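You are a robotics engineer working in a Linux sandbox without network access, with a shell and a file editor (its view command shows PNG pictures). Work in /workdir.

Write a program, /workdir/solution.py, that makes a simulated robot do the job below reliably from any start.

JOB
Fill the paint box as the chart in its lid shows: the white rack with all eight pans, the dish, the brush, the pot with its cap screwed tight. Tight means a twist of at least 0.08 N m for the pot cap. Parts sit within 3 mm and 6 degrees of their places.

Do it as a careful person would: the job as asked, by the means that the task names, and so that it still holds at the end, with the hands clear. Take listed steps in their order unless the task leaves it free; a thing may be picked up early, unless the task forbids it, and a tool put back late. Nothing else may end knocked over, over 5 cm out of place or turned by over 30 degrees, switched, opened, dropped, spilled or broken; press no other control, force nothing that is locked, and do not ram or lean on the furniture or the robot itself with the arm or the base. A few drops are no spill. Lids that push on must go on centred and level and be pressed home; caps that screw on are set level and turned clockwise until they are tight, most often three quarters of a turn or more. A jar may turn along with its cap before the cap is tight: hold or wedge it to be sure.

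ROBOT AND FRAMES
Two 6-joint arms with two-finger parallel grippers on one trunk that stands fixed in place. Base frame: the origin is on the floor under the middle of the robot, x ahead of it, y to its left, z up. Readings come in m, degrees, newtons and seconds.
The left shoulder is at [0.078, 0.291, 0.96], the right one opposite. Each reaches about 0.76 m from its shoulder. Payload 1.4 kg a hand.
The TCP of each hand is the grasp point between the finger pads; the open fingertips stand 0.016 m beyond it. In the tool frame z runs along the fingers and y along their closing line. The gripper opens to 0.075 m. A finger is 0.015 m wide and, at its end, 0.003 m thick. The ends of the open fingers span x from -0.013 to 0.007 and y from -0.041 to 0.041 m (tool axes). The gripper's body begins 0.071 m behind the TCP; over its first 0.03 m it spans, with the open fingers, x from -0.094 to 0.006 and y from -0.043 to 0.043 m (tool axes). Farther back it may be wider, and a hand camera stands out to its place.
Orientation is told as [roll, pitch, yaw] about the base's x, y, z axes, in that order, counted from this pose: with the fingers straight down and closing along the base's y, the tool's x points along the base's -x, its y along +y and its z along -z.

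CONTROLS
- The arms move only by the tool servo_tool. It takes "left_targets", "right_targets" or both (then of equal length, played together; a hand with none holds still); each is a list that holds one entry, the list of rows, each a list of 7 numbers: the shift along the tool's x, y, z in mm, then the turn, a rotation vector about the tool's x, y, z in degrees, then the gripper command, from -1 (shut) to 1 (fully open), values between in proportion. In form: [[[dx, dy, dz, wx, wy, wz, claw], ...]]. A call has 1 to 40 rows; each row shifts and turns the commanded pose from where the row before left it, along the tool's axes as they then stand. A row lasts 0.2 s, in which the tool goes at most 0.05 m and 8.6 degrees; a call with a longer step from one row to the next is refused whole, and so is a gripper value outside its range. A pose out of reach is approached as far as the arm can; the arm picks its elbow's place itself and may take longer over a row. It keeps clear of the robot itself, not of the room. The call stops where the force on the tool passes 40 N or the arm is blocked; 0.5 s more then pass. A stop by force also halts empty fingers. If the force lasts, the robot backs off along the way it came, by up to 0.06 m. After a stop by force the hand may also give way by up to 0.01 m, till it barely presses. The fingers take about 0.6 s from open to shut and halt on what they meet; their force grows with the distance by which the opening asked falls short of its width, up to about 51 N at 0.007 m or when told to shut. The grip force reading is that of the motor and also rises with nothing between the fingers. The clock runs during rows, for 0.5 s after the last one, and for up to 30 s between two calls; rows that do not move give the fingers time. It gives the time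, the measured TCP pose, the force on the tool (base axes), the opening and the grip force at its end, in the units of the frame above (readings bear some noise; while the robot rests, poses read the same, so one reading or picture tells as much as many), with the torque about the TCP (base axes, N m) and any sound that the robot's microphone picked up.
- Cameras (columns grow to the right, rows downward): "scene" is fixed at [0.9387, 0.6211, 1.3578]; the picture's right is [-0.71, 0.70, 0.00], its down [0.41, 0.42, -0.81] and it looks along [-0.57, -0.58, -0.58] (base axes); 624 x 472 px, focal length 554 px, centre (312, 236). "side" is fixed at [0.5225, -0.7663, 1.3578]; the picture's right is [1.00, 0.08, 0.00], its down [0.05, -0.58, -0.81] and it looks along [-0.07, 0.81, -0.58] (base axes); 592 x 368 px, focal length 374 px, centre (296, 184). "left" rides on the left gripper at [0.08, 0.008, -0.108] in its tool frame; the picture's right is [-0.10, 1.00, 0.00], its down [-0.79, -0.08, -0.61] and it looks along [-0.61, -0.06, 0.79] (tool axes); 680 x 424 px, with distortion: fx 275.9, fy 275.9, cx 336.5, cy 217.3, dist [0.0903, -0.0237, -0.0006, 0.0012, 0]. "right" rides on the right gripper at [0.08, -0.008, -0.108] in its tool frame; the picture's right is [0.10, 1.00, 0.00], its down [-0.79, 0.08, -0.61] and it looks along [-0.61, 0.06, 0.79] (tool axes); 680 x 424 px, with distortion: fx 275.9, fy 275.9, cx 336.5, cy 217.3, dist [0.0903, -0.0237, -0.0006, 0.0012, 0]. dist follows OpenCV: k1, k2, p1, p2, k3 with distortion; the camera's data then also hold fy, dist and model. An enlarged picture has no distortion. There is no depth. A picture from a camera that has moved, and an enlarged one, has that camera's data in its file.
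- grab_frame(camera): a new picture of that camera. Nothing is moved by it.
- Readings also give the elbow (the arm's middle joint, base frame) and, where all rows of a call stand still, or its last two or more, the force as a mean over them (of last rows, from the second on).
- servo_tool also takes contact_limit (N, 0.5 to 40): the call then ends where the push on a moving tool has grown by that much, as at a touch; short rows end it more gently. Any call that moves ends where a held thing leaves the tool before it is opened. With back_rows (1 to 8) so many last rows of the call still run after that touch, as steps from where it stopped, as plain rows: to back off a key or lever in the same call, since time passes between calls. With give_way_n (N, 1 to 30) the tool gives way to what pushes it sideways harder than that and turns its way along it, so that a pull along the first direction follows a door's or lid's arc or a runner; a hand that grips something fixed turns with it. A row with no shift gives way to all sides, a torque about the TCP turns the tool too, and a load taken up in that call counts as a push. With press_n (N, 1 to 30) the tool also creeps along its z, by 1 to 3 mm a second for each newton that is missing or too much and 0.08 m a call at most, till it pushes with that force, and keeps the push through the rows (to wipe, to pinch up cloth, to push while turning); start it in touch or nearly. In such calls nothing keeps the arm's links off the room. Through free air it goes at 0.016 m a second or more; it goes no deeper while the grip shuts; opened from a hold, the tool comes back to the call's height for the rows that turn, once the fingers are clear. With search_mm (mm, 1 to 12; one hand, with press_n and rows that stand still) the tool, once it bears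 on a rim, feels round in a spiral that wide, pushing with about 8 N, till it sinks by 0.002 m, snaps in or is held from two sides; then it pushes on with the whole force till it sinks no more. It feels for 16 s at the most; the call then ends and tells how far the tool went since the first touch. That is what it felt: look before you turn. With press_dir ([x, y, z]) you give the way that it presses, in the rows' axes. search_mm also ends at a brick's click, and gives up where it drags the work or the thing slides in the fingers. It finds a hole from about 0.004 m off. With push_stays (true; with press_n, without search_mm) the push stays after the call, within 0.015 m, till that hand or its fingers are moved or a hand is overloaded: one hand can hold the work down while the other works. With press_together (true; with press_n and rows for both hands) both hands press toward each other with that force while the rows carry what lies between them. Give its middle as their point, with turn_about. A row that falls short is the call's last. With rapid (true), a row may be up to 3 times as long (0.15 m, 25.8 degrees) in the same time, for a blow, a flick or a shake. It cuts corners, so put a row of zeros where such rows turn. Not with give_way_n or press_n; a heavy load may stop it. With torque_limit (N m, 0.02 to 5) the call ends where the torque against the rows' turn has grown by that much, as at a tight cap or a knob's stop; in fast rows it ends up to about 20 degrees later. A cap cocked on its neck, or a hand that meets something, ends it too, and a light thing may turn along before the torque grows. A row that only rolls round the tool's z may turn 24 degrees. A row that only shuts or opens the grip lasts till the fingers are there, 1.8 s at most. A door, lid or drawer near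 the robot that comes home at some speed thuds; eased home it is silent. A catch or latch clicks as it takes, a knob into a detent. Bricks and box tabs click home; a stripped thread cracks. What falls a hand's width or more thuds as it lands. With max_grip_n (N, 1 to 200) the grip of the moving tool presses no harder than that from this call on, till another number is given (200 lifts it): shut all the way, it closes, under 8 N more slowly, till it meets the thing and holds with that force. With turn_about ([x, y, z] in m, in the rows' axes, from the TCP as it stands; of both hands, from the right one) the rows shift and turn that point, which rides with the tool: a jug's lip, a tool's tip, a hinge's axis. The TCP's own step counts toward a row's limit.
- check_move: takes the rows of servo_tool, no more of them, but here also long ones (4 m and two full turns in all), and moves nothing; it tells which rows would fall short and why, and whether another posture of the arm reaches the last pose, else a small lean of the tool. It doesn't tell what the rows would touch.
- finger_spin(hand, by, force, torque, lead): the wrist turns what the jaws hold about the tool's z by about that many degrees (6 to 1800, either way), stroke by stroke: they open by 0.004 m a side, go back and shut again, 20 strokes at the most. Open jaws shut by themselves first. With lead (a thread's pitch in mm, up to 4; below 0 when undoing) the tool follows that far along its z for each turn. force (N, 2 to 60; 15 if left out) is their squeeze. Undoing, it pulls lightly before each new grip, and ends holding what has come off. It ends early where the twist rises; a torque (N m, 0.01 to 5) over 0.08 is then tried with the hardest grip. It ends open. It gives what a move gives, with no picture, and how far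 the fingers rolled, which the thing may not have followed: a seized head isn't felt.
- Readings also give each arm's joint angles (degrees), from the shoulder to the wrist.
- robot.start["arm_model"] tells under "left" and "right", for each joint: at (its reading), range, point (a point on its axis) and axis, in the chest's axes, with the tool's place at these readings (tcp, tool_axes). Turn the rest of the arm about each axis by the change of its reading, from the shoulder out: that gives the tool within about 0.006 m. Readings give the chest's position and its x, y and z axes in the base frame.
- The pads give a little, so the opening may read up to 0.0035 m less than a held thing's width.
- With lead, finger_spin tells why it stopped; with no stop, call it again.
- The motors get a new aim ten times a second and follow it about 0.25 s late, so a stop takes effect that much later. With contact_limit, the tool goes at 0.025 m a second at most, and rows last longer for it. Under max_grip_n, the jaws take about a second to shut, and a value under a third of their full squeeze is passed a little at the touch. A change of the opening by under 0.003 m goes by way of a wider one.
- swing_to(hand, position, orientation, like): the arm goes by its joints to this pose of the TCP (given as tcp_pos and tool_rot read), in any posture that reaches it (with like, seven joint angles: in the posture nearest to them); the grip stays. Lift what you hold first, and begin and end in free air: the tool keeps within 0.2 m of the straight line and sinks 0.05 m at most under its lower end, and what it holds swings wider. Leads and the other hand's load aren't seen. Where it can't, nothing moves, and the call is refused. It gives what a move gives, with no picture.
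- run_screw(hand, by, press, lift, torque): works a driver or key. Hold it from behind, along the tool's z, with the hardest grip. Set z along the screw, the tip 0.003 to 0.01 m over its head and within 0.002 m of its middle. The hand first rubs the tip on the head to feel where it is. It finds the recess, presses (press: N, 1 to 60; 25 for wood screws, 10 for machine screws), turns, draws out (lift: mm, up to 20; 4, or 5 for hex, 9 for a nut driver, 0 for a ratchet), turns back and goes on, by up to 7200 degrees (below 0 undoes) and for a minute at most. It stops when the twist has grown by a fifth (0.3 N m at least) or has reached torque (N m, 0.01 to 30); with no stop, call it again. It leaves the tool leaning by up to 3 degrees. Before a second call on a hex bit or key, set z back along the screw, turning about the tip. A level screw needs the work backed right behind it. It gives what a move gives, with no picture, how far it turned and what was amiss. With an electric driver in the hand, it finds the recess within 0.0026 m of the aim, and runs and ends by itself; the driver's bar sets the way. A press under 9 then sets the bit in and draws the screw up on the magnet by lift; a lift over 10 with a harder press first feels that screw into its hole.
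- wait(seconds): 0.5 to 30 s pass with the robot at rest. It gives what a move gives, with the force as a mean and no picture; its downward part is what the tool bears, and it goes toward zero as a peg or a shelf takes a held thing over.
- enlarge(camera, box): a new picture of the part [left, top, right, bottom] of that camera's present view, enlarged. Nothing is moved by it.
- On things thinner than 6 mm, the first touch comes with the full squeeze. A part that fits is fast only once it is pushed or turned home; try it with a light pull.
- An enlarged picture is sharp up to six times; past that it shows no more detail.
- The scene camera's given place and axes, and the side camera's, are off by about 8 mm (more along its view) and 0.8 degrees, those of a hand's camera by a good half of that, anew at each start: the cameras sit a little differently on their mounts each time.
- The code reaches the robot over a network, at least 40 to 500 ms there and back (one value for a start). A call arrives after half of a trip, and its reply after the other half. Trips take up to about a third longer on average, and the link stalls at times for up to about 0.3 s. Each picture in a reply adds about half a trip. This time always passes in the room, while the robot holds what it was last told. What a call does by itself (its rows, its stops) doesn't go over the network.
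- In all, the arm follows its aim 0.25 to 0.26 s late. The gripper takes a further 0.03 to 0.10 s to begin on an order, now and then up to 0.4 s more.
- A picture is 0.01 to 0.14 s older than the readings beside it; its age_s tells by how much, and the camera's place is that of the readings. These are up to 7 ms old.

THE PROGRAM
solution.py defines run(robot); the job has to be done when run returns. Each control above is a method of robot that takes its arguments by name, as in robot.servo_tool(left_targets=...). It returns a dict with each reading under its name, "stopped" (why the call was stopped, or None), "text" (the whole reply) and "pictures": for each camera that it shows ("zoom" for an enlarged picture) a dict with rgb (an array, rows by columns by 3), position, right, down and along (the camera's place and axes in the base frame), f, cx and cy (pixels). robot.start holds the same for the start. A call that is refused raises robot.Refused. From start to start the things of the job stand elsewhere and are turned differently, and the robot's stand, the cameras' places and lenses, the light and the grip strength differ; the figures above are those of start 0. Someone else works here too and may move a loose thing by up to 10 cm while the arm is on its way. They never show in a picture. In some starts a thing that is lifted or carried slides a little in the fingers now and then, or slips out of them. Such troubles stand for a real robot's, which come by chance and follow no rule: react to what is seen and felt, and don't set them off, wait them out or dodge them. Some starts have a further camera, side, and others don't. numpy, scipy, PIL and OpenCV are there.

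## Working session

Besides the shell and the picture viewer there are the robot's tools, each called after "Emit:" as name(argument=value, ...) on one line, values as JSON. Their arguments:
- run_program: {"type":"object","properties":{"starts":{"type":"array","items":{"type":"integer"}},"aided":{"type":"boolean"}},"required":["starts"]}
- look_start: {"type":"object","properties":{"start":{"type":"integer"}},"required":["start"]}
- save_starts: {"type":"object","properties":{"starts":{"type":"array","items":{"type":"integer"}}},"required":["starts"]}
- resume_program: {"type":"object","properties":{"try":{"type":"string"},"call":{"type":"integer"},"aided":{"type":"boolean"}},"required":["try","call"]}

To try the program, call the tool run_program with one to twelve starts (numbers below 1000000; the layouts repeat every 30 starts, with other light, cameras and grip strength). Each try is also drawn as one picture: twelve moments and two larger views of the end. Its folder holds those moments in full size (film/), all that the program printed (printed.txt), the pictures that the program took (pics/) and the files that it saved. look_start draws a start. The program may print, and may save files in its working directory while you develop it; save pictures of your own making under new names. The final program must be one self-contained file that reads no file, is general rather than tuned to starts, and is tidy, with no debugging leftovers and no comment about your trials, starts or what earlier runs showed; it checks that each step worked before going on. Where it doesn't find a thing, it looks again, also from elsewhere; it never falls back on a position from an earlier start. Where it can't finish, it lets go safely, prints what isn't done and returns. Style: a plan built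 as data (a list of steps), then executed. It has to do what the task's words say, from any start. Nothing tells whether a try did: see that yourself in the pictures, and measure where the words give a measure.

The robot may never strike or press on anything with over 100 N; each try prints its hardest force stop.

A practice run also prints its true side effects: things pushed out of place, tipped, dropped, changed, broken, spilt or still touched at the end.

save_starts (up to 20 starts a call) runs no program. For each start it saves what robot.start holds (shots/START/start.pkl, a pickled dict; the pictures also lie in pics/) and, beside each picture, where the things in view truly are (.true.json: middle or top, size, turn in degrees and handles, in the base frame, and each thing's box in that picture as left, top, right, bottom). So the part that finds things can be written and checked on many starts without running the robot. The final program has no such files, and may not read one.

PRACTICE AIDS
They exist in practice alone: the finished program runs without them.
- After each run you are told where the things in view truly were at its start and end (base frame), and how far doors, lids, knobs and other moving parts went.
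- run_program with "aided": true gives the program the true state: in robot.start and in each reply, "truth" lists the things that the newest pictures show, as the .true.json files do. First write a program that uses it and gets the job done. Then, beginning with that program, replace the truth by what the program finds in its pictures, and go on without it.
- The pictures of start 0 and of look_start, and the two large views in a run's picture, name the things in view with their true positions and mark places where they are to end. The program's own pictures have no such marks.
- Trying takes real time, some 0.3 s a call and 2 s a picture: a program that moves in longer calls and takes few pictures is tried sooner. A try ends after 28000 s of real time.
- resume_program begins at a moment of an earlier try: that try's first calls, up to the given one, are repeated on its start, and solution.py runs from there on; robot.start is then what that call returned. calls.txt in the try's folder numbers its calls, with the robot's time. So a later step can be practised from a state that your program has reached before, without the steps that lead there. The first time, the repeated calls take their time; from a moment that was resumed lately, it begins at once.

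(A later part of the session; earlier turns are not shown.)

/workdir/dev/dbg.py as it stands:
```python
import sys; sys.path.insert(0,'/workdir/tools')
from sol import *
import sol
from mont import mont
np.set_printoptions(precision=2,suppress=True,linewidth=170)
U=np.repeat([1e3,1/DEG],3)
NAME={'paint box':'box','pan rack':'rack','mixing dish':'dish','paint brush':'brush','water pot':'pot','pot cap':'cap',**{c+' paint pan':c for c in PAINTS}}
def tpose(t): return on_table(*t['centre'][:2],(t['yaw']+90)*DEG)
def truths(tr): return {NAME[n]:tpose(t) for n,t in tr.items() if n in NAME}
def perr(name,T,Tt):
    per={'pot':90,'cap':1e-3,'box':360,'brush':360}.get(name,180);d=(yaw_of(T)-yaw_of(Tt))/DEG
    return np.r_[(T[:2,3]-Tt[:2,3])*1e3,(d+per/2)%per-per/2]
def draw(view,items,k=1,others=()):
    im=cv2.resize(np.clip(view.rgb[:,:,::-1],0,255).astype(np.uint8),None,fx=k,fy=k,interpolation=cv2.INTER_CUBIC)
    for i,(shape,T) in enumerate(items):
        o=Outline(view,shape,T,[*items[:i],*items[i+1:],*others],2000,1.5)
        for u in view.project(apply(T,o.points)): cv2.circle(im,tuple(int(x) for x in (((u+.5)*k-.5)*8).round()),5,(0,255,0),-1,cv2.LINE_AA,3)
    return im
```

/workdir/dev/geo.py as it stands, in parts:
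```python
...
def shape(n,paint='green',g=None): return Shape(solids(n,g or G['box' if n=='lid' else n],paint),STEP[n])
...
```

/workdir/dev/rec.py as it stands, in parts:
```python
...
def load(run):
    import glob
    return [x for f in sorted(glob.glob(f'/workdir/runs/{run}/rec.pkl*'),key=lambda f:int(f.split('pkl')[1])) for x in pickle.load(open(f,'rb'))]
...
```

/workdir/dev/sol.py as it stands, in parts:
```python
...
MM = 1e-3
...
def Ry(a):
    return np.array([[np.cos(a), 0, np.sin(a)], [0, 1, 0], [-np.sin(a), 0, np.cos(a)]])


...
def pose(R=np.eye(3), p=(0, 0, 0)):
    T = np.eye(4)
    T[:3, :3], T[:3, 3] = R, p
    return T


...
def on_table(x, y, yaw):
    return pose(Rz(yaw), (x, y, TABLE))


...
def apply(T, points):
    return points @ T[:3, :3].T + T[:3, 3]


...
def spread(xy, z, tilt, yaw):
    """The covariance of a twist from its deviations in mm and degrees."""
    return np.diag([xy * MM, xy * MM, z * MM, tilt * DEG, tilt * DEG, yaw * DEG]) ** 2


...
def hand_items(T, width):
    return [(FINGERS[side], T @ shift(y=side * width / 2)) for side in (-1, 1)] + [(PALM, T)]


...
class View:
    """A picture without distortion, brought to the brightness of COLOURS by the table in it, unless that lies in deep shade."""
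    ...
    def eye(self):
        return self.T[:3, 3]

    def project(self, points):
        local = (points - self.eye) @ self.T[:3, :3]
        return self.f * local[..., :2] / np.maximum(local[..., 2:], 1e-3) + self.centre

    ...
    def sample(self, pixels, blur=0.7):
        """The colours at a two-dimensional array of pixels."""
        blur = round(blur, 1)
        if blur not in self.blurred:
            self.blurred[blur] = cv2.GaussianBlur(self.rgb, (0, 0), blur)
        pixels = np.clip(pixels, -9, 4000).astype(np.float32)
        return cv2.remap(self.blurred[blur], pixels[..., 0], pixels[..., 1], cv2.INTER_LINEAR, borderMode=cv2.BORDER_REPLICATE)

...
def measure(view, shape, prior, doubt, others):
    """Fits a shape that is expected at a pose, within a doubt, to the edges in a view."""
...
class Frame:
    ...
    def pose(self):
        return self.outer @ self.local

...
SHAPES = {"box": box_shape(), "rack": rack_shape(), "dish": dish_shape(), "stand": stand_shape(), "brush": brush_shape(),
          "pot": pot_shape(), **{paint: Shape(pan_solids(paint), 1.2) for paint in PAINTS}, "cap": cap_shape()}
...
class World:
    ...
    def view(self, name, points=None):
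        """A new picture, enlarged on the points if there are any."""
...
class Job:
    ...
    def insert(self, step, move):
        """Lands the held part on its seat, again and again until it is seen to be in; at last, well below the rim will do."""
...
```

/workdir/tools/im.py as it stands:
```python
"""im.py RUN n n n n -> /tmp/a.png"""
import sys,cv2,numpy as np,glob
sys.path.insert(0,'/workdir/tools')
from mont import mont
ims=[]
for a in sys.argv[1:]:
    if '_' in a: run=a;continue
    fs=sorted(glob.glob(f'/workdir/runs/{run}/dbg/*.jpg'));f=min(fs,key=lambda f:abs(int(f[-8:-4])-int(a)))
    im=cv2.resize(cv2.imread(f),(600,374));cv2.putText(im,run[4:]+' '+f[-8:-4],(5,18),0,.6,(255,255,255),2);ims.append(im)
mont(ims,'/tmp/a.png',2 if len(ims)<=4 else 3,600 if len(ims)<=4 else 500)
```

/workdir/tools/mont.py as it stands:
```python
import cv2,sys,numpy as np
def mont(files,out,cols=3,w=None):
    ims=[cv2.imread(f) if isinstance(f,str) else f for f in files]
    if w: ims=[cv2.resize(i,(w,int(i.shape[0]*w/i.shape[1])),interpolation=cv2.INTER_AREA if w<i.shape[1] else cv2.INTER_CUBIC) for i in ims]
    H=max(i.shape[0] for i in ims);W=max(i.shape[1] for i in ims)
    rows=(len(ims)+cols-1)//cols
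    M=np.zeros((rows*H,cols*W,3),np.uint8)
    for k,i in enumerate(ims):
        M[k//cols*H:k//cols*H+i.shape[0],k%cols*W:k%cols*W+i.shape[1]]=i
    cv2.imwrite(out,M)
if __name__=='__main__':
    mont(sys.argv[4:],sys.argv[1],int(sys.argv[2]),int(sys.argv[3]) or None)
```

```bash
cd /workdir; for s in 272 273 274 275; do echo == $s; awk '/PICK/{p=1} p' runs/033_start$s/trace.txt | cut -c1-170; done
```

```text
== 272
[24 43] PICK pot right w 39.8 lean -170 cost 1.3 -1.0 HANDOVER q [-8. 45. 87. 43. 91.  1.]
[26 48]  approached True err [8.  2.9 0.2] z 0.774 tilt 0
[32 59]  held w 39.0 in hand [-0.41  0.02  0.26  0.    0.21 -0.02]
[39 84]    poor pot 0.20 1.00
[45 94]  held w 39.9 in hand [-1.84  0.04  0.25  0.   -0.12  0.06]
[45 94]  recover pot None
[48 107]  set down at [450. 150.] 75
[51 116]   glide err [ 2.3 -2.1  3.  -0.1 -0.7 -0.1]
[52 118]   glide err [-0.2 -0.4 -3.6  0.2  0.1 -0.2]
[54 121]   press moved [ 0.2  0.2 -0.1  0.1 -0.   0.1] F [-1.0, 1.0, 2.8]
[57 124]  set [450.03 150.31] err [6.  3.3 0.4] z 0.774 tilt 180
[59 128]    found pot [450. 150.] err [6.  3.3 0.3] z 0.774 tilt 180
[59 128] DROP after handover pot [0.444, 0.147, 0.774] 180 True [-0.  0.  1.]
[65 139] PICK pot left w 39.8 lean -170 cost 1.2 -1.0 HANDOVER q [22. 41. 93. 36. 91.  8.]
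[67 143]  approached True err [6.1 3.3 0.3] z 0.774 tilt 180
[73 155]  held w 39.3 in hand [-0.57 -0.    0.56 -0.    0.31 -0.01]
[79 174]   glide err [ 1.3 -0.2  3.2  0.1 -0.6 -0.3]
[80 174]    poor pot 0.25 1.00
[84 182]  held w 39.6 in hand [ 0.78  0.04 -0.68  0.    0.63  0.03]
[84 182]  recover pot None
[86 191]   glide err [ 1.1  0.6  3.8  0.2 -0.6  0. ]
[86 191]  set down at [330. -30.] -75
[91 207]   glide err [-0.1 -1.4 -3.2 -0.5 -0.1  0.2]
[93 209]   press moved [-0.   0.3 -0.2  0.1  0.   0. ] F [0.7, -0.3, 3.6]
[96 213]  set [329.56 -30.06] err [6.6 2.9 0.5] z 0.774 tilt 0
[98 216]    found pot [330. -30.] err [6.6 2.9 0.3] z 0.774 tilt 0
[98 216] DROP after handover pot [0.323, -0.033, 0.774] 0 True [-0. -0.  1.]
[104 230] PICK cap right w 37.2 lean -170 cost 1.4 -1.0 HANDOVER q [-18.  49.  80.  45.  90.  -5.]
[106 235]  approached True err [ 8.8  3.5 -0. ] z 0.766 tilt 0
[112 245]  held w 36.0 in hand [ 0.56  0.    0.55 -0.01  0.63 -0.  ]
[123 278]  held w 36.1 in hand [ 0.51  0.03 -0.62  0.05 -0.31 -0.04]
[123 278]  recover cap None
[126 291]  set down at [360.  30.] 60
[132 307]   press moved [ 0.  -0.   0.6  0.  -0.   0. ] F [-1.0, 0.1, 4.1]
[135 310]  set [361.83  30.44] err [ 6.8  3.4 -0. ] z 0.766 tilt 180
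[137 314]    found cap [362.  31.] err [6.8 3.5 0. ] z 0.766 tilt 180
[137 314] DROP after handover cap [0.355, 0.027, 0.766] 180 True [ 0. -0.  1.]
[143 324] PICK cap left w 37.2 lean -180 cost 1.2 -1.0 HANDOVER q [39. 47. 85. 48. 90. 41.]
[145 329]  approached True err [6.9 3.4 0. ] z 0.766 tilt 180
[151 340]  held w 35.2 in hand [-0.53 -0.01 -0.13  0.03  0.   -0.06]
[163 372]  held w 36.3 in hand [ 0.49  0.01  0.1  -0.12  0.57  0.74]
[163 372]  recover cap None
[166 385]  set down at [360.  30.] 30
[170 396]   glide err [-1.2  1.  -4.4  0.   0.3  0.2]
[172 399]   press moved [-0.  -0.4  0.4 -0.1 -0.  -0.1] F [-0.9, -0.9, 3.9]
[175 402]  set [358.88  29.46] err [6.9 2.5 0. ] z 0.766 tilt 0
[177 406]    found cap [359.  29.] err [7.  2.4 0. ] z 0.766 tilt 0
[177 406] DROP after handover cap [0.352, 0.027, 0.766] 0 True [-0.  0.  1.]
[184 422] TROUBLE no handover
[191 437] cpu 40
== 273
[33 71] PICK pot right w 39.8 lean -150 cost 2.7 -1.0 HANDOVER q [-1. 59. 65. 29. 91.  1.]
[35 76]  approached True err [2.8 5.6 0.5] z 0.774 tilt 0
[36 79]   glide err [ 1.8 -0.1  3.1 -0.2 -0.4  0.1]
[37 81]   glide err [ 2.2 -0.4  3.7 -0.3 -0.4  0.2]
[42 88]  held w 39.2 in hand [ 0.2   0.   -0.08  0.    0.73  0.  ]
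[47 109]    poor pot 0.30 1.00
[50 113]    poor pot 0.08 0.99
[57 125]  held w 39.6 in hand [-0.01  0.01  0.6   0.01  0.44 -0.01]
[57 125]  recover pot None
[60 138]  set down at [435.  -0.] 30
[65 154]   glide err [ 2.1  0.2 -3.8 -0.1 -0.1 -0.1]
[67 156]   press moved [ 0.  -0.   0.2 -0.   0.  -0.1] F [2.0, -2.1, 5.2]
[70 160]  set [433.33   1.37] err [-0.7  2.4  0.7] z 0.774 tilt 180
[71 163]   glide err [ 0.8 -0.8  3.6 -0.2 -0.3 -0.2]
[72 163]    found pot [433.   1.] err [-0.6  2.5  0.7] z 0.774 tilt 180
[72 163] DROP after handover pot [0.434, -0.001, 0.774] 180 True [0. 0. 1.]
[78 174] PICK pot left w 39.8 lean -170 cost 1.6 -1.0 HANDOVER q [ 39.  54.  68.  47.  86. -18.]
[80 181]    poor pink 0.07 0.99
[80 181]    LOST pink q0.07 c0.25 s0.99 err [-24.4 -17.3   1. ] z 0.768 tilt 0
[80 181]    found pink [436.  67.] err [-0.9  2.6  0.6] z 0.768 tilt 0
[80 181]  approached True err [-0.7  2.6  0.8] z 0.774 tilt 180
[81 184]   glide err [ 1.2 -2.1  4.3 -0.4 -0.4 -0.2]
[82 186]   glide err [ 1.8 -2.3  4.5 -0.5 -0.4 -0.1]
[88 195]   glide err [ 1.1 -0.5  3.1 -0.3 -0.3 -0.1]
[88 195]  held w 39.6 in hand [ 0.47 -0.01 -0.73 -0.02  0.22 -0.03]
[95 216]    poor pot 0.30 1.00
[100 225]  held w 39.4 in hand [ 1.15  0.03 -0.19 -0.01  0.34  0.01]
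[100 225]  recover pot None
[102 233]  set down at [435.  -0.] -30
[107 249]   glide err [-1.4 -1.4 -5.5 -0.1  0.5  0.1]
[109 251]   press moved [-0.4 -0.2  0.1 -0.1  0.2  0. ] F [-1.2, -2.3, 3.5]
[112 254]  set [434.67  -0.41] err [-0.3  3.6  0.9] z 0.774 tilt 0
[114 258]    found pot [435.  -1.] err [-0.3  3.4  0.9] z 0.774 tilt 0
[114 258] DROP after handover pot [0.435, -0.004, 0.774] 0 True [-0.  0.  1.]
[121 275] TROUBLE no handover
[133 295] PICK dish right w 36.2 lean 180 cost 1.4 -1.0 HANDOVER q [ 32.  46.  87.  49.  90. -69.]
[135 299]    found dish [ 426. -114.] err [0.7 2.8 0.3] z 0.768 tilt 0
[135 299]  approached False err [0.6 3.1 0.2] z 0.768 tilt 0
[135 299] DROP after handover dish [0.425, -0.117, 0.768] 0 True [-0.  0.  1.]
[142 316] cpu 31
== 274
[24 48] PICK pot right w 39.8 lean -180 cost 1.3 -1.0 HANDOVER q [ 49.  49.  80.  53.  88. -29.]
[26 52]    poor pink 0.23 1.00
[26 52]    LOST pink q0.23 c0.28 s1.00 err [7.7 1.9 0.2] z 0.768 tilt 0
[26 52]  approached True err [7.7 1.1 0.4] z 0.774 tilt 0
[32 63]  held w 39.3 in hand [ 0.95  0.01  0.75 -0.   -0.06 -0.01]
[37 85]    poor pot 0.22 1.00
[40 89]    poor pot 0.17 1.00
[45 99]  held w 39.7 in hand [ 0.68 -0.04 -0.36  0.    0.24 -0.04]
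[45 99]  recover pot None
[48 112]  set down at [360.  30.] 30
[53 128]   glide err [ 1.   0.9 -4.9  0.1  0.  -0. ]
[55 131]   press moved [-0.2 -0.  -0.   0.   0.1 -0. ] F [1.1, -1.1, 4.3]
[58 134]  set [358.91  29.95] err [7.9 0.9 0.2] z 0.774 tilt 180
[60 138]    weak rack q0.48 c1.00 s0.41 err [ 7.8  1.9 -0.3] z 0.774 tilt 0
[60 138]    found pot [359.  30.] err [7.9 1.  0.3] z 0.774 tilt 180
[60 138] DROP after handover pot [0.351, 0.029, 0.774] 180 True [ 0. -0.  1.]
[66 150] PICK pot left w 39.8 lean -170 cost 1.2 -1.0 HANDOVER q [ 41.  40.  95.  39.  85. -16.]
[68 156]    poor dish 0.29 0.62
[68 156]    LOST dish q0.29 c0.28 s0.62 err [8.4 1.2 0.3] z 0.768 tilt 0
[68 156]  approached True err [7.9 1.1 0.4] z 0.774 tilt 180
[75 170]  held w 40.0 in hand [-0.14  0.   -0.27 -0.01  0.43  0.01]
[82 193]    poor pot 0.27 0.99
[86 201]  held w 39.2 in hand [ 0.4   0.   -0.72  0.   -0.02  0.01]
[86 201]  recover pot None
[89 214]  set down at [ 420. -150.] -75
[95 228]   press moved [-0.4  0.1 -0.   0.  -0.   0. ] F [-0.6, -0.5, 3.7]
[99 232]  set [ 419.52 -149.13] err [8.5 0.9 0. ] z 0.774 tilt 0
[102 236]    found pot [ 419. -149.] err [ 8.4  1.  -0.2] z 0.774 tilt 0
[102 236] DROP after handover pot [0.411, -0.15, 0.774] 0 True [0. 0. 1.]
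[108 249] PICK cap right w 37.2 lean 160 cost 2.4 -1.0 HANDOVER q [ 9. 56. 68. 37. 91.  8.]
[110 256]  approached True err [7.7 2.2 0. ] z 0.766 tilt 0
[115 265]  held w 35.9 in hand [-0.54 -0.01 -0.2  -0.04 -0.31 -0.11]
[127 297]   settle 5 [ 0.1  0.2 -0.  -0.4  0.2 -0.7]
[130 302]  held w 36.0 in hand [-0.3   0.   -0.09  0.13 -0.19 -0.31]
[130 302]  recover cap None
[133 318]  set down at [360.  30.] 60
[136 330]   glide err [ 1.3 -0.5  3.2 -0.2 -0.3 -0.1]
[139 335]   press moved [-0.3  0.1  0.3  0.   0.1 -0.1] F [0.2, 0.5, 3.2]
[142 338]  set [359.02  30.17] err [8.  1.2 0. ] z 0.766 tilt 180
[144 342]    found cap [359.  30.] err [7.9 1.1 0. ] z 0.766 tilt 180
[144 342] DROP after handover cap [0.351, 0.029, 0.766] 180 True [ 0. -0.  1.]
[150 354] PICK cap left w 37.2 lean -180 cost 1.2 -1.0 HANDOVER q [38. 50. 81. 53. 88. 26.]
[152 359]    found dish [ 472. -224.] err [8.6 0.6 0.7] z 0.768 tilt 0
[152 359]    found pink [399. 192.] err [7.3 1.8 0.2] z 0.768 tilt 0
[152 359]  approached True err [ 8.1  1.  -0. ] z 0.766 tilt 180
[160 373]   settle 5 [-0.6  0.5 -0.5  0.4 -0.1 -0.1]
[162 377]  held w 35.4 in hand [ 0.35  0.01  0.54 -0.04 -0.08  0.09]
[174 410]  held w 36.1 in hand [-0.16 -0.01  0.05 -0.04  0.29  0.07]
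[174 410]  recover cap None
[177 423]  set down at [360. -30.] 60
[182 439]   glide err [-0.2 -0.3 -3.1 -0.1  0.1 -0.1]
[184 442]   press moved [-0.3 -0.2  0.4 -0.1  0.1  0. ] F [-1.7, -1.4, 4.5]
[186 445]   glide err [ 1.2 -0.2  3.   0.3 -0.4  0.1]
[187 445]  set [359.99 -29.4 ] err [8.  0.6 0. ] z 0.766 tilt 0
[189 449]    found cap [360. -29.] err [8.  0.6 0. ] z 0.766 tilt 0
[189 449] DROP after handover cap [0.352, -0.03, 0.766] 0 True [ 0. -0.  1.]
[195 459] PICK dish right w 36.2 lean 180 cost 1.3 -1.0 HANDOVER q [ 15.  47.  86.  49.  88. -60.]
[197 463]  approached True err [8.4 1.3 0.3] z 0.768 tilt 0
[202 473]  held w 35.4 in hand [ 0.78 -0.01 -0.16 -0.01  0.15  0.01]
[209 500]   glide err [-4.1 -5.3 -0.2  0.1  0.1 -1.2]
[210 500]    poor dish 0.20 0.87
[214 507]   settle 4 [-3.2 -4.1 -0.2  0.   0.6 -1.2]
[217 513]  recover dish the dish is not held
[220 526]  set down at [ 420. -210.] -150
[224 542]   glide err [ -1.4  -1.  -12.7  -0.8   0.2   0.1]
[225 545]   glide err [ -1.2  -1.1 -16.   -0.8   0.2  -0.1]
[227 547]   press moved [-0.1  0.6  0.9  0.2  0.1  0. ] F [1.7, -0.2, 4.7]
[232 552] TROUBLE the dish is not held
[232 552] DROP after handover dish [0.409, -0.211, 0.78] 14 False [ 0. -0. -1.]
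[239 570] cpu 49
== 275
[41 84] PICK pot right w 39.8 lean 130 cost 8.4 -1.0 HANDOVER q [ -1.  67.  58.   4. 103.  10.]
[43 88]  approached True err [-4.   2.5  0. ] z 0.774 tilt 0
[44 90]   glide err [ 2.6  0.3  7.6 -0.1 -0.9  0.1]
[45 92]   glide err [ 1.8  0.5  3.9  0.  -0.5  0.1]
[51 101]   settle 5 [-0.3  0.3  0.1 -0.2 -1.9  0.2]
[53 105]   glide err [ 0.6  0.   3.6  0.  -0.2 -0. ]
[53 105]  held w 39.1 in hand [ 0.71  0.   -0.57 -0.04 -1.78  0.  ]
[64 137]   glide err [ 2.   0.4  4.1  0.  -0.6  0.1]
[64 137]  held w 39.2 in hand [-0.59  0.02  0.22 -0.04 -1.06  0.03]
[64 137]  recover pot None
[67 149]   glide err [ 0.1 -0.1  3.  -0.  -0.5 -0.1]
[67 149]  set down at [465.  -0.] -45
[70 159]   glide err [ 2.  -2.3  3.5 -0.5 -0.4 -0.4]
[73 164]   press moved [-1.2 -1.1 -3.7 -0.1  0.6  0.1] F [-0.6, 0.1, 2.4]
[76 168]  set [463.55   0.03] err [3.5 0.  0.2] z 0.774 tilt 180
[78 171]    found pot [464.  -0.] err [ 3.5 -0.1  0.2] z 0.774 tilt 180
[78 171] DROP after handover pot [0.46, 0.0, 0.774] 180 True [0. 0. 1.]
[85 191] PICK pot left w 39.8 lean -160 cost 1.9 -1.0 HANDOVER q [ 36.  51.  75.  34.  86. -10.]
[88 203]  approached True err [ 3.5 -0.2  0.5] z 0.774 tilt 180
[96 218]   glide err [ 1.5 -0.5  5.5 -0.3 -0.5 -0. ]
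[96 218]  held w 39.5 in hand [-0.12  0.   -0.9  -0.03 -0.36  0.01]
[106 246]  recover pot the pot is not held
[109 259]   glide err [ 0.  -0.3  3.7 -0.2 -0.8 -0. ]
[109 259]  set down at [465.  -0.] 105
[116 276]   press moved [-0.4 -0.  -0.4 -0.   0.1 -0. ] F [-1.2, 0.3, 3.9]
[119 280]  set [467.95   0.5 ] err [3.  0.5 0.5] z 0.774 tilt 180
[121 283]    found pot [469.  -5.] err [ 4.  -4.8  0.3] z 0.774 tilt 180
[121 283] TROUBLE the pot is not held
[121 283] DROP after handover pot [0.465, 0.0, 0.774] 180 True [0. 0. 1.]
[128 298] PICK cap right w 37.2 lean -180 cost 1.2 -1.0 HANDOVER q [ 1. 48. 82. 48. 91.  1.]
[130 305]    weak dish q0.43 c0.97 s0.51 err [ 3.9  0.9 -0.2] z 0.768 tilt 0
[130 305]  approached True err [ 4.  -0.1  0. ] z 0.766 tilt 0
[138 320]  held w 35.1 in hand [0.46 0.   0.75 0.03 0.06 0.46]
[151 355]   glide err [ 2.5  0.1  5.1 -0.3 -0.8  0.1]
[151 355]  held w 36.0 in hand [-0.37  0.08 -0.69 -0.19 -0.34  0.48]
[151 355]  recover cap None
[154 369]  set down at [465.  60.] -45
[159 385]   glide err [-1.2 -0.  -5.9  0.1 -0.  -0.2]
[161 387]   press moved [ 0.8 -0.5  1.6 -0.1 -0.1  0.1] F [1.8, -1.1, 3.6]
[164 391]  set [469.43  59.79] err [ 2.4 -0.2  0. ] z 0.766 tilt 180
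[166 395]    poor black 0.25 0.90
[166 395]    LOST black q0.25 c1.00 s0.90 err [2.3 0.1 0.1] z 0.768 tilt 0
[166 395]    found cap [470.  60.] err [ 2.5 -0.1 -0. ] z 0.766 tilt 180
[166 395] DROP after handover cap [0.467, 0.06, 0.766] 180 True [0. 0. 1.]
[172 406] PICK cap left w 37.2 lean -170 cost 1.6 -1.0 HANDOVER q [29. 56. 68. 49. 94. 27.]
[174 411]    found black [549. 183.] err [ 1.6 -0.4  0.5] z 0.768 tilt 0
[174 411]  approached True err [ 2.6  0.2 -0. ] z 0.766 tilt 180
[182 426]  held w 35.2 in hand [-0.64 -0.01 -0.8  -0.02 -0.6  -0.39]
[189 451]   glide err [-0.3  0.6  3.3  0.4 -0.3  0.2]
[195 461]   glide err [ 1.6  0.1  3.6  0.2 -0.8 -0. ]
[195 461]  held w 35.8 in hand [-0.66 -0.02  0.17 -0.08 -1.27  0.2 ]
[195 461]  recover cap None
[198 473]  set down at [450.  60.] -75
[203 492]   glide err [-0.9 -1.7 -6.1 -0.3  0.4 -0. ]
[205 495]   press moved [-0.1 -0.6 -0.3 -0.2 -0.1  0.1] F [-0.8, -0.8, 3.9]
[208 498]  set [451.59  57.68] err [ 1.6  0.7 -0. ] z 0.766 tilt 0
[209 502]   glide err [ 1.   0.2  3.2  0.4 -0.4  0.1]
[210 502]    poor pink 0.28 0.83
[210 502]    LOST pink q0.28 c0.26 s0.83 err [2.8 1.1 0.4] z 0.768 tilt 0
[210 502]    found cap [452.  57.] err [1.9 0.4 0. ] z 0.766 tilt 0
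[210 502] DROP after handover cap [0.45, 0.057, 0.766] 0 True [ 0. -0.  1.]
[216 516] PICK dish right w 36.2 lean 160 cost 2.2 -1.0 HANDOVER q [-4. 60. 59. 39. 92.  3.]
[218 521]  approached True err [ 3.4  0.6 -0.1] z 0.768 tilt 0
[219 524]   glide err [ 2.2 -0.3  4.6 -0.  -0.5  0. ]
[224 533]   glide err [ 1.4 -0.2  3.9 -0.  -0.5  0. ]
[224 533]  held w 35.5 in hand [-0.29 -0.01  0.6   0.03 -0.06  0.01]
[239 574]   glide err [ 0.7 -0.5  4.8 -0.1 -0.8  0. ]
[239 574]  recover dish the dish is not held
[242 588]   glide err [ 0.5 -0.3  4.   0.2 -0.6 -0.1]
[242 588]  set down at [ 465. -180.] -90
[248 603]   press moved [-1.   0.8  0.  -0.1  0.2  0.2] F [1.0, 0.3, 3.5]
[251 607]    found pink [483. -87.] err [2.9 0.6 0.3] z 0.768 tilt 0
[251 607]  set [ 466.26 -178.29] err [3.3 0.7 0.4] z 0.768 tilt 0
[253 610]    found dish [ 466. -178.] err [3.4 1.  0.4] z 0.768 tilt 0
[253 610] TROUBLE the dish is not held
[253 610] DROP after handover dish [0.463, -0.179, 0.768] 0 True [-0.  0.  1.]
[260 625] cpu 55
```

```bash
cd /workdir && ls runs/033_start274/dbg | tr '\n' ' '; echo; ls runs/033_start275/dbg | tr '\n' ' '; python tools/im.py 033_start274 207 210 033_start275 100 103 229 232
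```

```text
0002.jpg 0004.jpg 0005.jpg 0006.jpg 0007.jpg 0009.jpg 0011.jpg 0013.jpg 0015.jpg 0017.jpg 0020.jpg 0021.jpg 0023.jpg 0024.jpg 0026.jpg 0029.jpg 0037.jpg 0040.jpg 0051.jpg 0058.jpg 0060.jpg 0062.jpg 0063.jpg 0065.jpg 0066.jpg 0068.jpg 0071.jpg 0079.jpg 0082.jpg 0091.jpg 0098.jpg 0099.jpg 0101.jpg 0102.jpg 0104.jpg 0105.jpg 0107.jpg 0108.jpg 0110.jpg 0113.jpg 0119.jpg 0122.jpg 0135.jpg 0142.jpg 0144.jpg 0146.jpg 0147.jpg 0149.jpg 0150.jpg 0152.jpg 0155.jpg 0167.jpg 0170.jpg 0180.jpg 0187.jpg 0189.jpg 0191.jpg 0192.jpg 0194.jpg 0195.jpg 0197.jpg 0200.jpg 0207.jpg 0210.jpg 0223.jpg 0231.jpg 0232.jpg 0234.jpg 0235.jpg 0237.jpg 0238.jpg 
0002.jpg 0004.jpg 0005.jpg 0006.jpg 0007.jpg 0008.jpg 0009.jpg 0011.jpg 0012.jpg 0014.jpg 0015.jpg 0017.jpg 0018.jpg 0020.jpg 0021.jpg 0023.jpg 0025.jpg 0026.jpg 0028.jpg 0030.jpg 0031.jpg 0033.jpg 0035.jpg 0037.jpg 0040.jpg 0041.jpg 0043.jpg 0046.jpg 0057.jpg 0060.jpg 0069.jpg 0076.jpg 0078.jpg 0081.jpg 0082.jpg 0084.jpg 0085.jpg 0088.jpg 0091.jpg 0100.jpg 0103.jpg 0112.jpg 0119.jpg 0121.jpg 0124.jpg 0125.jpg 0127.jpg 0128.jpg 0130.jpg 0133.jpg 0143.jpg 0146.jpg 0157.jpg 0164.jpg 0166.jpg 0168.jpg 0169.jpg 0171.jpg 0172.jpg 0174.jpg 0177.jpg 0187.jpg 0190.jpg 0201.jpg 0208.jpg 0210.jpg 0212.jpg 0213.jpg 0215.jpg 0216.jpg 0218.jpg 0221.jpg 0229.jpg 0232.jpg 0244.jpg 0251.jpg 0253.jpg 0255.jpg 0256.jpg 0258.jpg 0259.jpg 
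```

View /tmp/a.png

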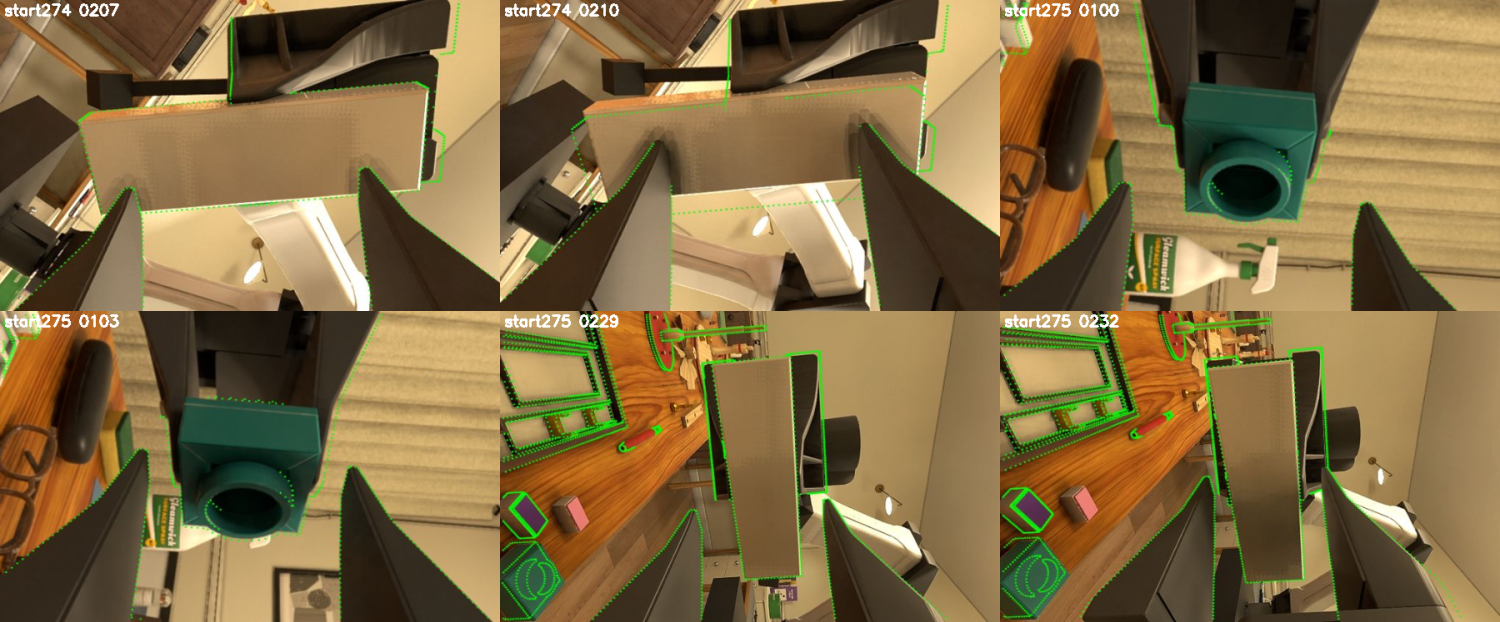

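```bash
cd /workdir && cat tools/r1.py; python tools/r1.py 033_start275 100 107 right | cut -c1-220; python tools/r1.py 033_start275 232 240 left | cut -c1-220
```

```text
import sys; sys.path.insert(0,'/workdir/dev')
from rec import *
run=sys.argv[1];a,b=int(sys.argv[2]),int(sys.argv[3]);hand=sys.argv[4];names=sys.argv[5:]
L=load(run)
for i in range(a,min(b+1,len(L))):
    n,k,r=L[i]
    tr={t['name']:t for t in r.get('truth',[])}
    s=' | '.join('%s %s y%s t%s'%(x[:9],tr[y]['centre'],tr[y]['yaw'],tr[y]['tilt']) for x in names for y in tr if y==x)
    rows=k.get(hand+'_targets',[[]])[0]
    print(i,n,len(rows),{a:b for a,b in k.items() if 'targ' not in a and a!='box'},r.get('clock'),r.get(hand+'_tcp_pos'),'F',r.get(hand+'_wrist_force'),'T',r.get(hand+'_torque'),'w',r.get(hand+'_width'),r.get('heard',''),s) if 'clock' in r else print(i,n,s)
100 enlarge 
101 servo_tool 8 {} 238.4 [0.5178, -0.0371, 0.9606] F [-1.6, 0.2, 0.3] T [-0.02, 0.01, -0.02] w 0.062  
102 servo_tool 7 {} 240.5 [0.5215, -0.0229, 0.9617] F [0.3, 0.2, -0.1] T [-0.03, 0.08, 0.01] w 0.062  
103 enlarge 
104 servo_tool 6 {'max_grip_n': 25} 242.7 [0.5215, -0.023, 0.9617] F [-0.5, -0.5, -0.6] T [0.3, -0.08, 0.0] w 0.0461  
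105 servo_tool 3 {} 244.0 [0.5216, -0.0233, 0.9617] F [0.1, 0.0, -1.1] T [0.01, -0.03, -0.01] w 0.0622  
106 servo_tool 8 {} 246.2 [0.5121, -0.0589, 0.959] F [0.7, 0.2, -1.4] T [0.02, -0.02, 0.01] w 0.0622  
107 servo_tool 40 {} 255.1 [0.2321, -0.4236, 0.971] F [1.6, -0.5, 0.0] T [0.01, -0.03, -0.01] w 0.0622  
232 enlarge 
233 servo_tool 5 {} 562.8 [0.5321, 0.0284, 0.9565] F [0.5, 0.9, -2.9] T [-0.03, 0.02, 0.0] w 0.0582  
234 servo_tool 5 {} 564.4 [0.5333, 0.0292, 0.9588] F [-0.9, -0.2, 0.3] T [0.0, -0.04, -0.01] w 0.0582  
235 servo_tool 5 {} 566.1 [0.5338, 0.0301, 0.9594] F [-0.6, -0.7, 0.6] T [0.02, -0.01, 0.03] w 0.0582  
236 servo_tool 5 {} 567.7 [0.5337, 0.0297, 0.9595] F [-0.7, -0.1, -0.1] T [0.03, 0.01, 0.05] w 0.0582  
237 servo_tool 6 {'max_grip_n': 25} 570.1 [0.5336, 0.0296, 0.9591] F [-0.8, 0.5, 0.2] T [-0.29, 0.01, 0.01] w 0.0415  
238 servo_tool 3 {} 571.4 [0.5334, 0.0291, 0.9591] F [0.0, 0.8, 0.4] T [0.0, 0.01, -0.02] w 0.0572  
239 servo_tool 8 {} 573.6 [0.5271, 0.0652, 0.954] F [0.5, -0.4, -1.1] T [-0.04, -0.02, 0.02] w 0.0572  
240 servo_tool 40 {} 582.6 [0.3358, 0.4172, 0.9364] F [-1.9, -2.0, -2.3] T [0.07, -0.06, 0.0] w 0.0572  
```

```bash
cd /workdir && cat > tools/z1.py <<'E'
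import sys,pickle; sys.path.insert(0,'/workdir/dev')
from dbg import *
ims=[]
for s in (272,273,274,275):
    D=pickle.load(open(f'/workdir/runs/033_start{s}/flips.pkl','rb'))
    Z=[d for d in D if d['zoom']]
    for d in Z[::2]:
        im=cv2.resize(np.clip(d['rgb'].astype(np.float32)[:,:,::-1],0,255).astype(np.uint8),(340,212));cv2.putText(im,'%d %s %d'%(s,d['name'],d['truth']['tilt']),(5,18),0,.5,(255,255,255),1);ims.append(im)
mont(ims,'/tmp/a.png',6,260)
E
python tools/z1.py
```

```text
(no output)
```

View /tmp/a.png

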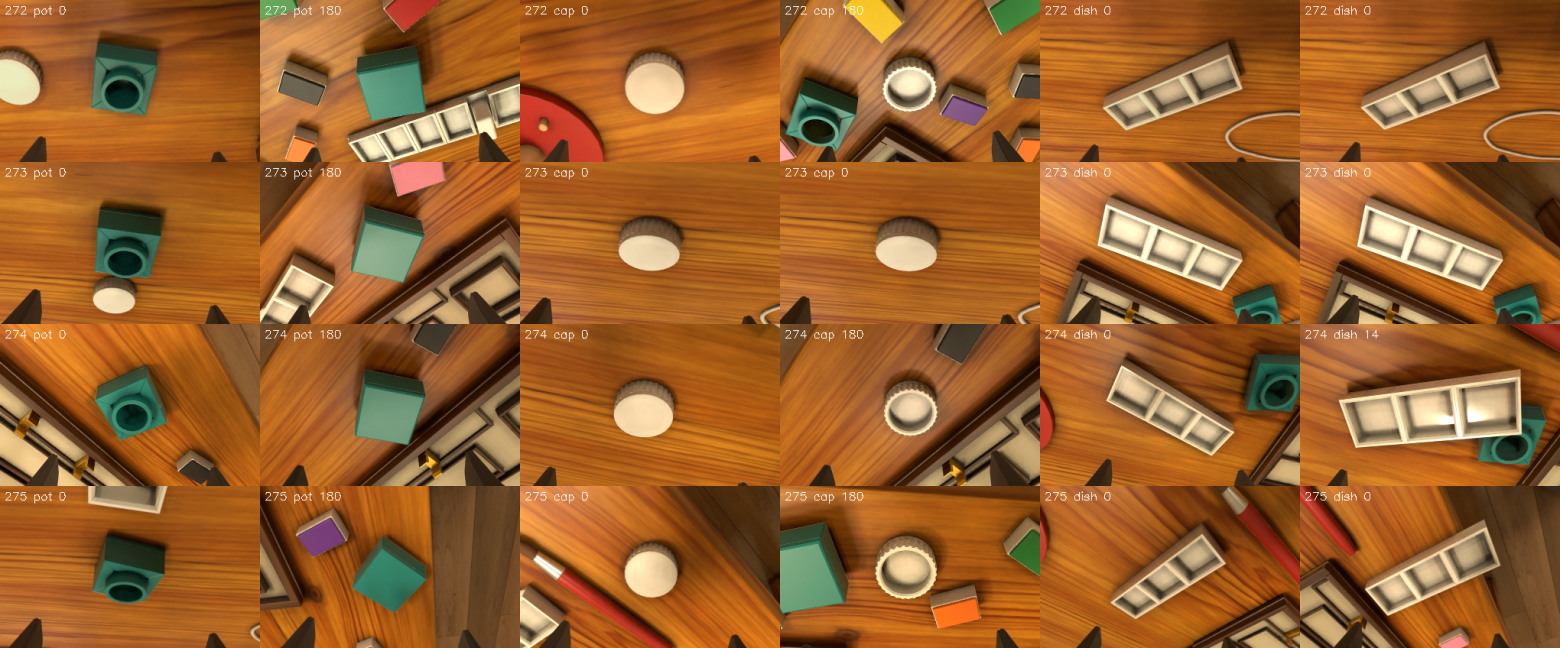

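```bash
cd /workdir && cat > tools/z2.py <<'E'
import sys,pickle; sys.path.insert(0,'/workdir/dev')
from dbg import *
def mk(d):
    v=View.__new__(View);v.rgb=d['rgb'].astype(np.float32);v.f=d['f'];v.centre=d['centre'];v.size=d['size'];v.T=d['T'];v.blurred={};return v
def rough(view,shape,T):
    half=(shape.high-shape.middle)[:2]*0.6
    x,y=np.meshgrid(*[np.arange(-h,h,2*MM) for h in half])
    top=shape.high[2] if T[2,2]>0 else shape.low[2]
    g=view.sample(view.project(apply(T,np.dstack([x,y,0*x+top])))).sum(2)
    return np.percentile(np.hypot(*np.gradient(g)),90)/g.mean(), np.percentile(np.hypot(*np.gradient(g)),75)/g.mean()
rng=np.random.default_rng(0)
for s in (272,273,274,275):
    for d in pickle.load(open(f'/workdir/runs/033_start{s}/flips.pkl','rb')):
        if not d['zoom'] or 10<d['truth']['tilt']<170: continue
        v=mk(d);name=d['name'];shape=SHAPES[name];P=d['pose'];out=[]
        m=apply(P,shape.middle)[:2]+rng.normal(0,.004,2)
        for R in (np.eye(3),Ry(np.pi)):
            lying=pose(R,(*-R[:2]@shape.middle,0 if R[2,2]>0 else shape.high[2]))
            T=on_table(*m,np.arctan2(P[1,1],P[0,1])-np.pi/2)@lying
            f=measure(v,shape,T,spread(6,2,1,5),hand_items(*d['hand']))
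            out.append('q%.2f c%.2f r%.3f %.3f'%(f.quality,f.colours,*rough(v,shape,f.pose)))
        print(s,name,d['truth']['tilt'],' | '.join(out))
E
python tools/z2.py | sort -k2,3 -s
```

```text
272 cap 0 q0.93 c1.00 r0.026 0.019 | q0.84 c1.00 r0.027 0.019
272 cap 0 q0.92 c1.00 r0.023 0.020 | q0.87 c1.00 r0.024 0.020
273 cap 0 q0.82 c1.00 r0.014 0.010 | q0.72 c1.00 r0.014 0.010
273 cap 0 q0.83 c1.00 r0.012 0.009 | q0.72 c1.00 r0.013 0.009
273 cap 0 q0.78 c1.00 r0.014 0.010 | q0.72 c1.00 r0.013 0.010
273 cap 0 q0.82 c1.00 r0.011 0.009 | q0.72 c1.00 r0.010 0.008
274 cap 0 q0.93 c1.00 r0.015 0.010 | q0.85 c1.00 r0.014 0.010
274 cap 0 q0.93 c1.00 r0.028 0.021 | q0.84 c1.00 r0.027 0.020
275 cap 0 q0.83 c1.00 r0.026 0.021 | q0.77 c1.00 r0.026 0.022
275 cap 0 q0.92 c1.00 r0.033 0.029 | q0.88 c1.00 r0.033 0.028
272 cap 180 q0.77 c1.00 r0.391 0.254 | q0.61 c1.00 r0.387 0.248
272 cap 180 q0.79 c1.00 r0.342 0.229 | q0.74 c1.00 r0.345 0.224
274 cap 180 q0.72 c1.00 r0.351 0.250 | q0.68 c1.00 r0.354 0.240
274 cap 180 q0.80 c1.00 r0.299 0.191 | q0.78 c1.00 r0.323 0.202
275 cap 180 q0.72 c0.94 r0.415 0.243 | q0.61 c1.00 r0.403 0.253
275 cap 180 q0.80 c0.94 r0.333 0.243 | q0.76 c0.96 r0.325 0.224
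272 dish 0 q0.86 c1.00 r0.287 0.216 | q0.90 c1.00 r0.295 0.219
272 dish 0 q0.77 c1.00 r0.448 0.275 | q0.91 c1.00 r0.484 0.280
272 dish 0 q0.82 c1.00 r0.290 0.226 | q0.91 c1.00 r0.299 0.225
272 dish 0 q0.69 c1.00 r0.465 0.268 | q0.91 c1.00 r0.501 0.292
273 dish 0 q0.72 c1.00 r0.259 0.190 | q0.94 c1.00 r0.271 0.187
273 dish 0 q0.75 c1.00 r0.227 0.170 | q0.92 c1.00 r0.214 0.163
273 dish 0 q0.72 c1.00 r0.264 0.191 | q0.95 c1.00 r0.274 0.193
273 dish 0 q0.75 c1.00 r0.227 0.166 | q0.93 c1.00 r0.216 0.163
274 dish 0 q0.76 c1.00 r0.250 0.168 | q0.90 c1.00 r0.260 0.166
274 dish 0 q0.70 c1.00 r0.242 0.198 | q0.82 c1.00 r0.270 0.212
275 dish 0 q0.59 c1.00 r0.235 0.151 | q0.85 c1.00 r0.240 0.157
275 dish 0 q0.72 c1.00 r0.313 0.237 | q0.86 c1.00 r0.324 0.237
275 dish 0 q0.63 c1.00 r0.252 0.191 | q0.90 c1.00 r0.248 0.186
275 dish 0 q0.77 c1.00 r0.304 0.214 | q0.95 c1.00 r0.296 0.225
272 pot 0 q0.84 c1.00 r1.475 0.958 | q0.96 c1.00 r1.374 1.010
272 pot 0 q0.82 c1.00 r1.121 0.715 | q0.90 c1.00 r0.989 0.697
273 pot 0 q0.80 c1.00 r1.579 1.040 | q0.81 c1.00 r1.365 0.933
273 pot 0 q0.80 c1.00 r1.466 1.060 | q0.72 c1.00 r1.015 0.696
274 pot 0 q0.86 c1.00 r1.145 0.781 | q0.96 c1.00 r1.046 0.697
274 pot 0 q0.83 c1.00 r1.161 0.735 | q0.93 c1.00 r1.040 0.623
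275 pot 0 q0.74 c1.00 r1.446 1.034 | q0.65 c1.00 r1.017 0.696
272 pot 180 q0.62 c1.00 r0.015 0.013 | q0.88 c1.00 r0.015 0.013
272 pot 180 q0.71 c1.00 r0.022 0.012 | q0.93 c1.00 r0.022 0.013
273 pot 180 q0.41 c0.41 r0.010 0.009 | q0.65 c0.42 r0.012 0.010
273 pot 180 q0.67 c1.00 r0.019 0.017 | q0.89 c1.00 r0.019 0.017
274 pot 180 q0.56 c0.95 r0.011 0.008 | q0.83 c0.97 r0.014 0.012
274 pot 180 q0.75 c1.00 r0.018 0.015 | q0.98 c1.00 r0.018 0.015
275 pot 180 q0.63 c1.00 r0.033 0.023 | q0.86 c1.00 r0.033 0.026
275 pot 180 q0.72 c1.00 r0.033 0.028 | q0.94 c1.00 r0.030 0.022
```

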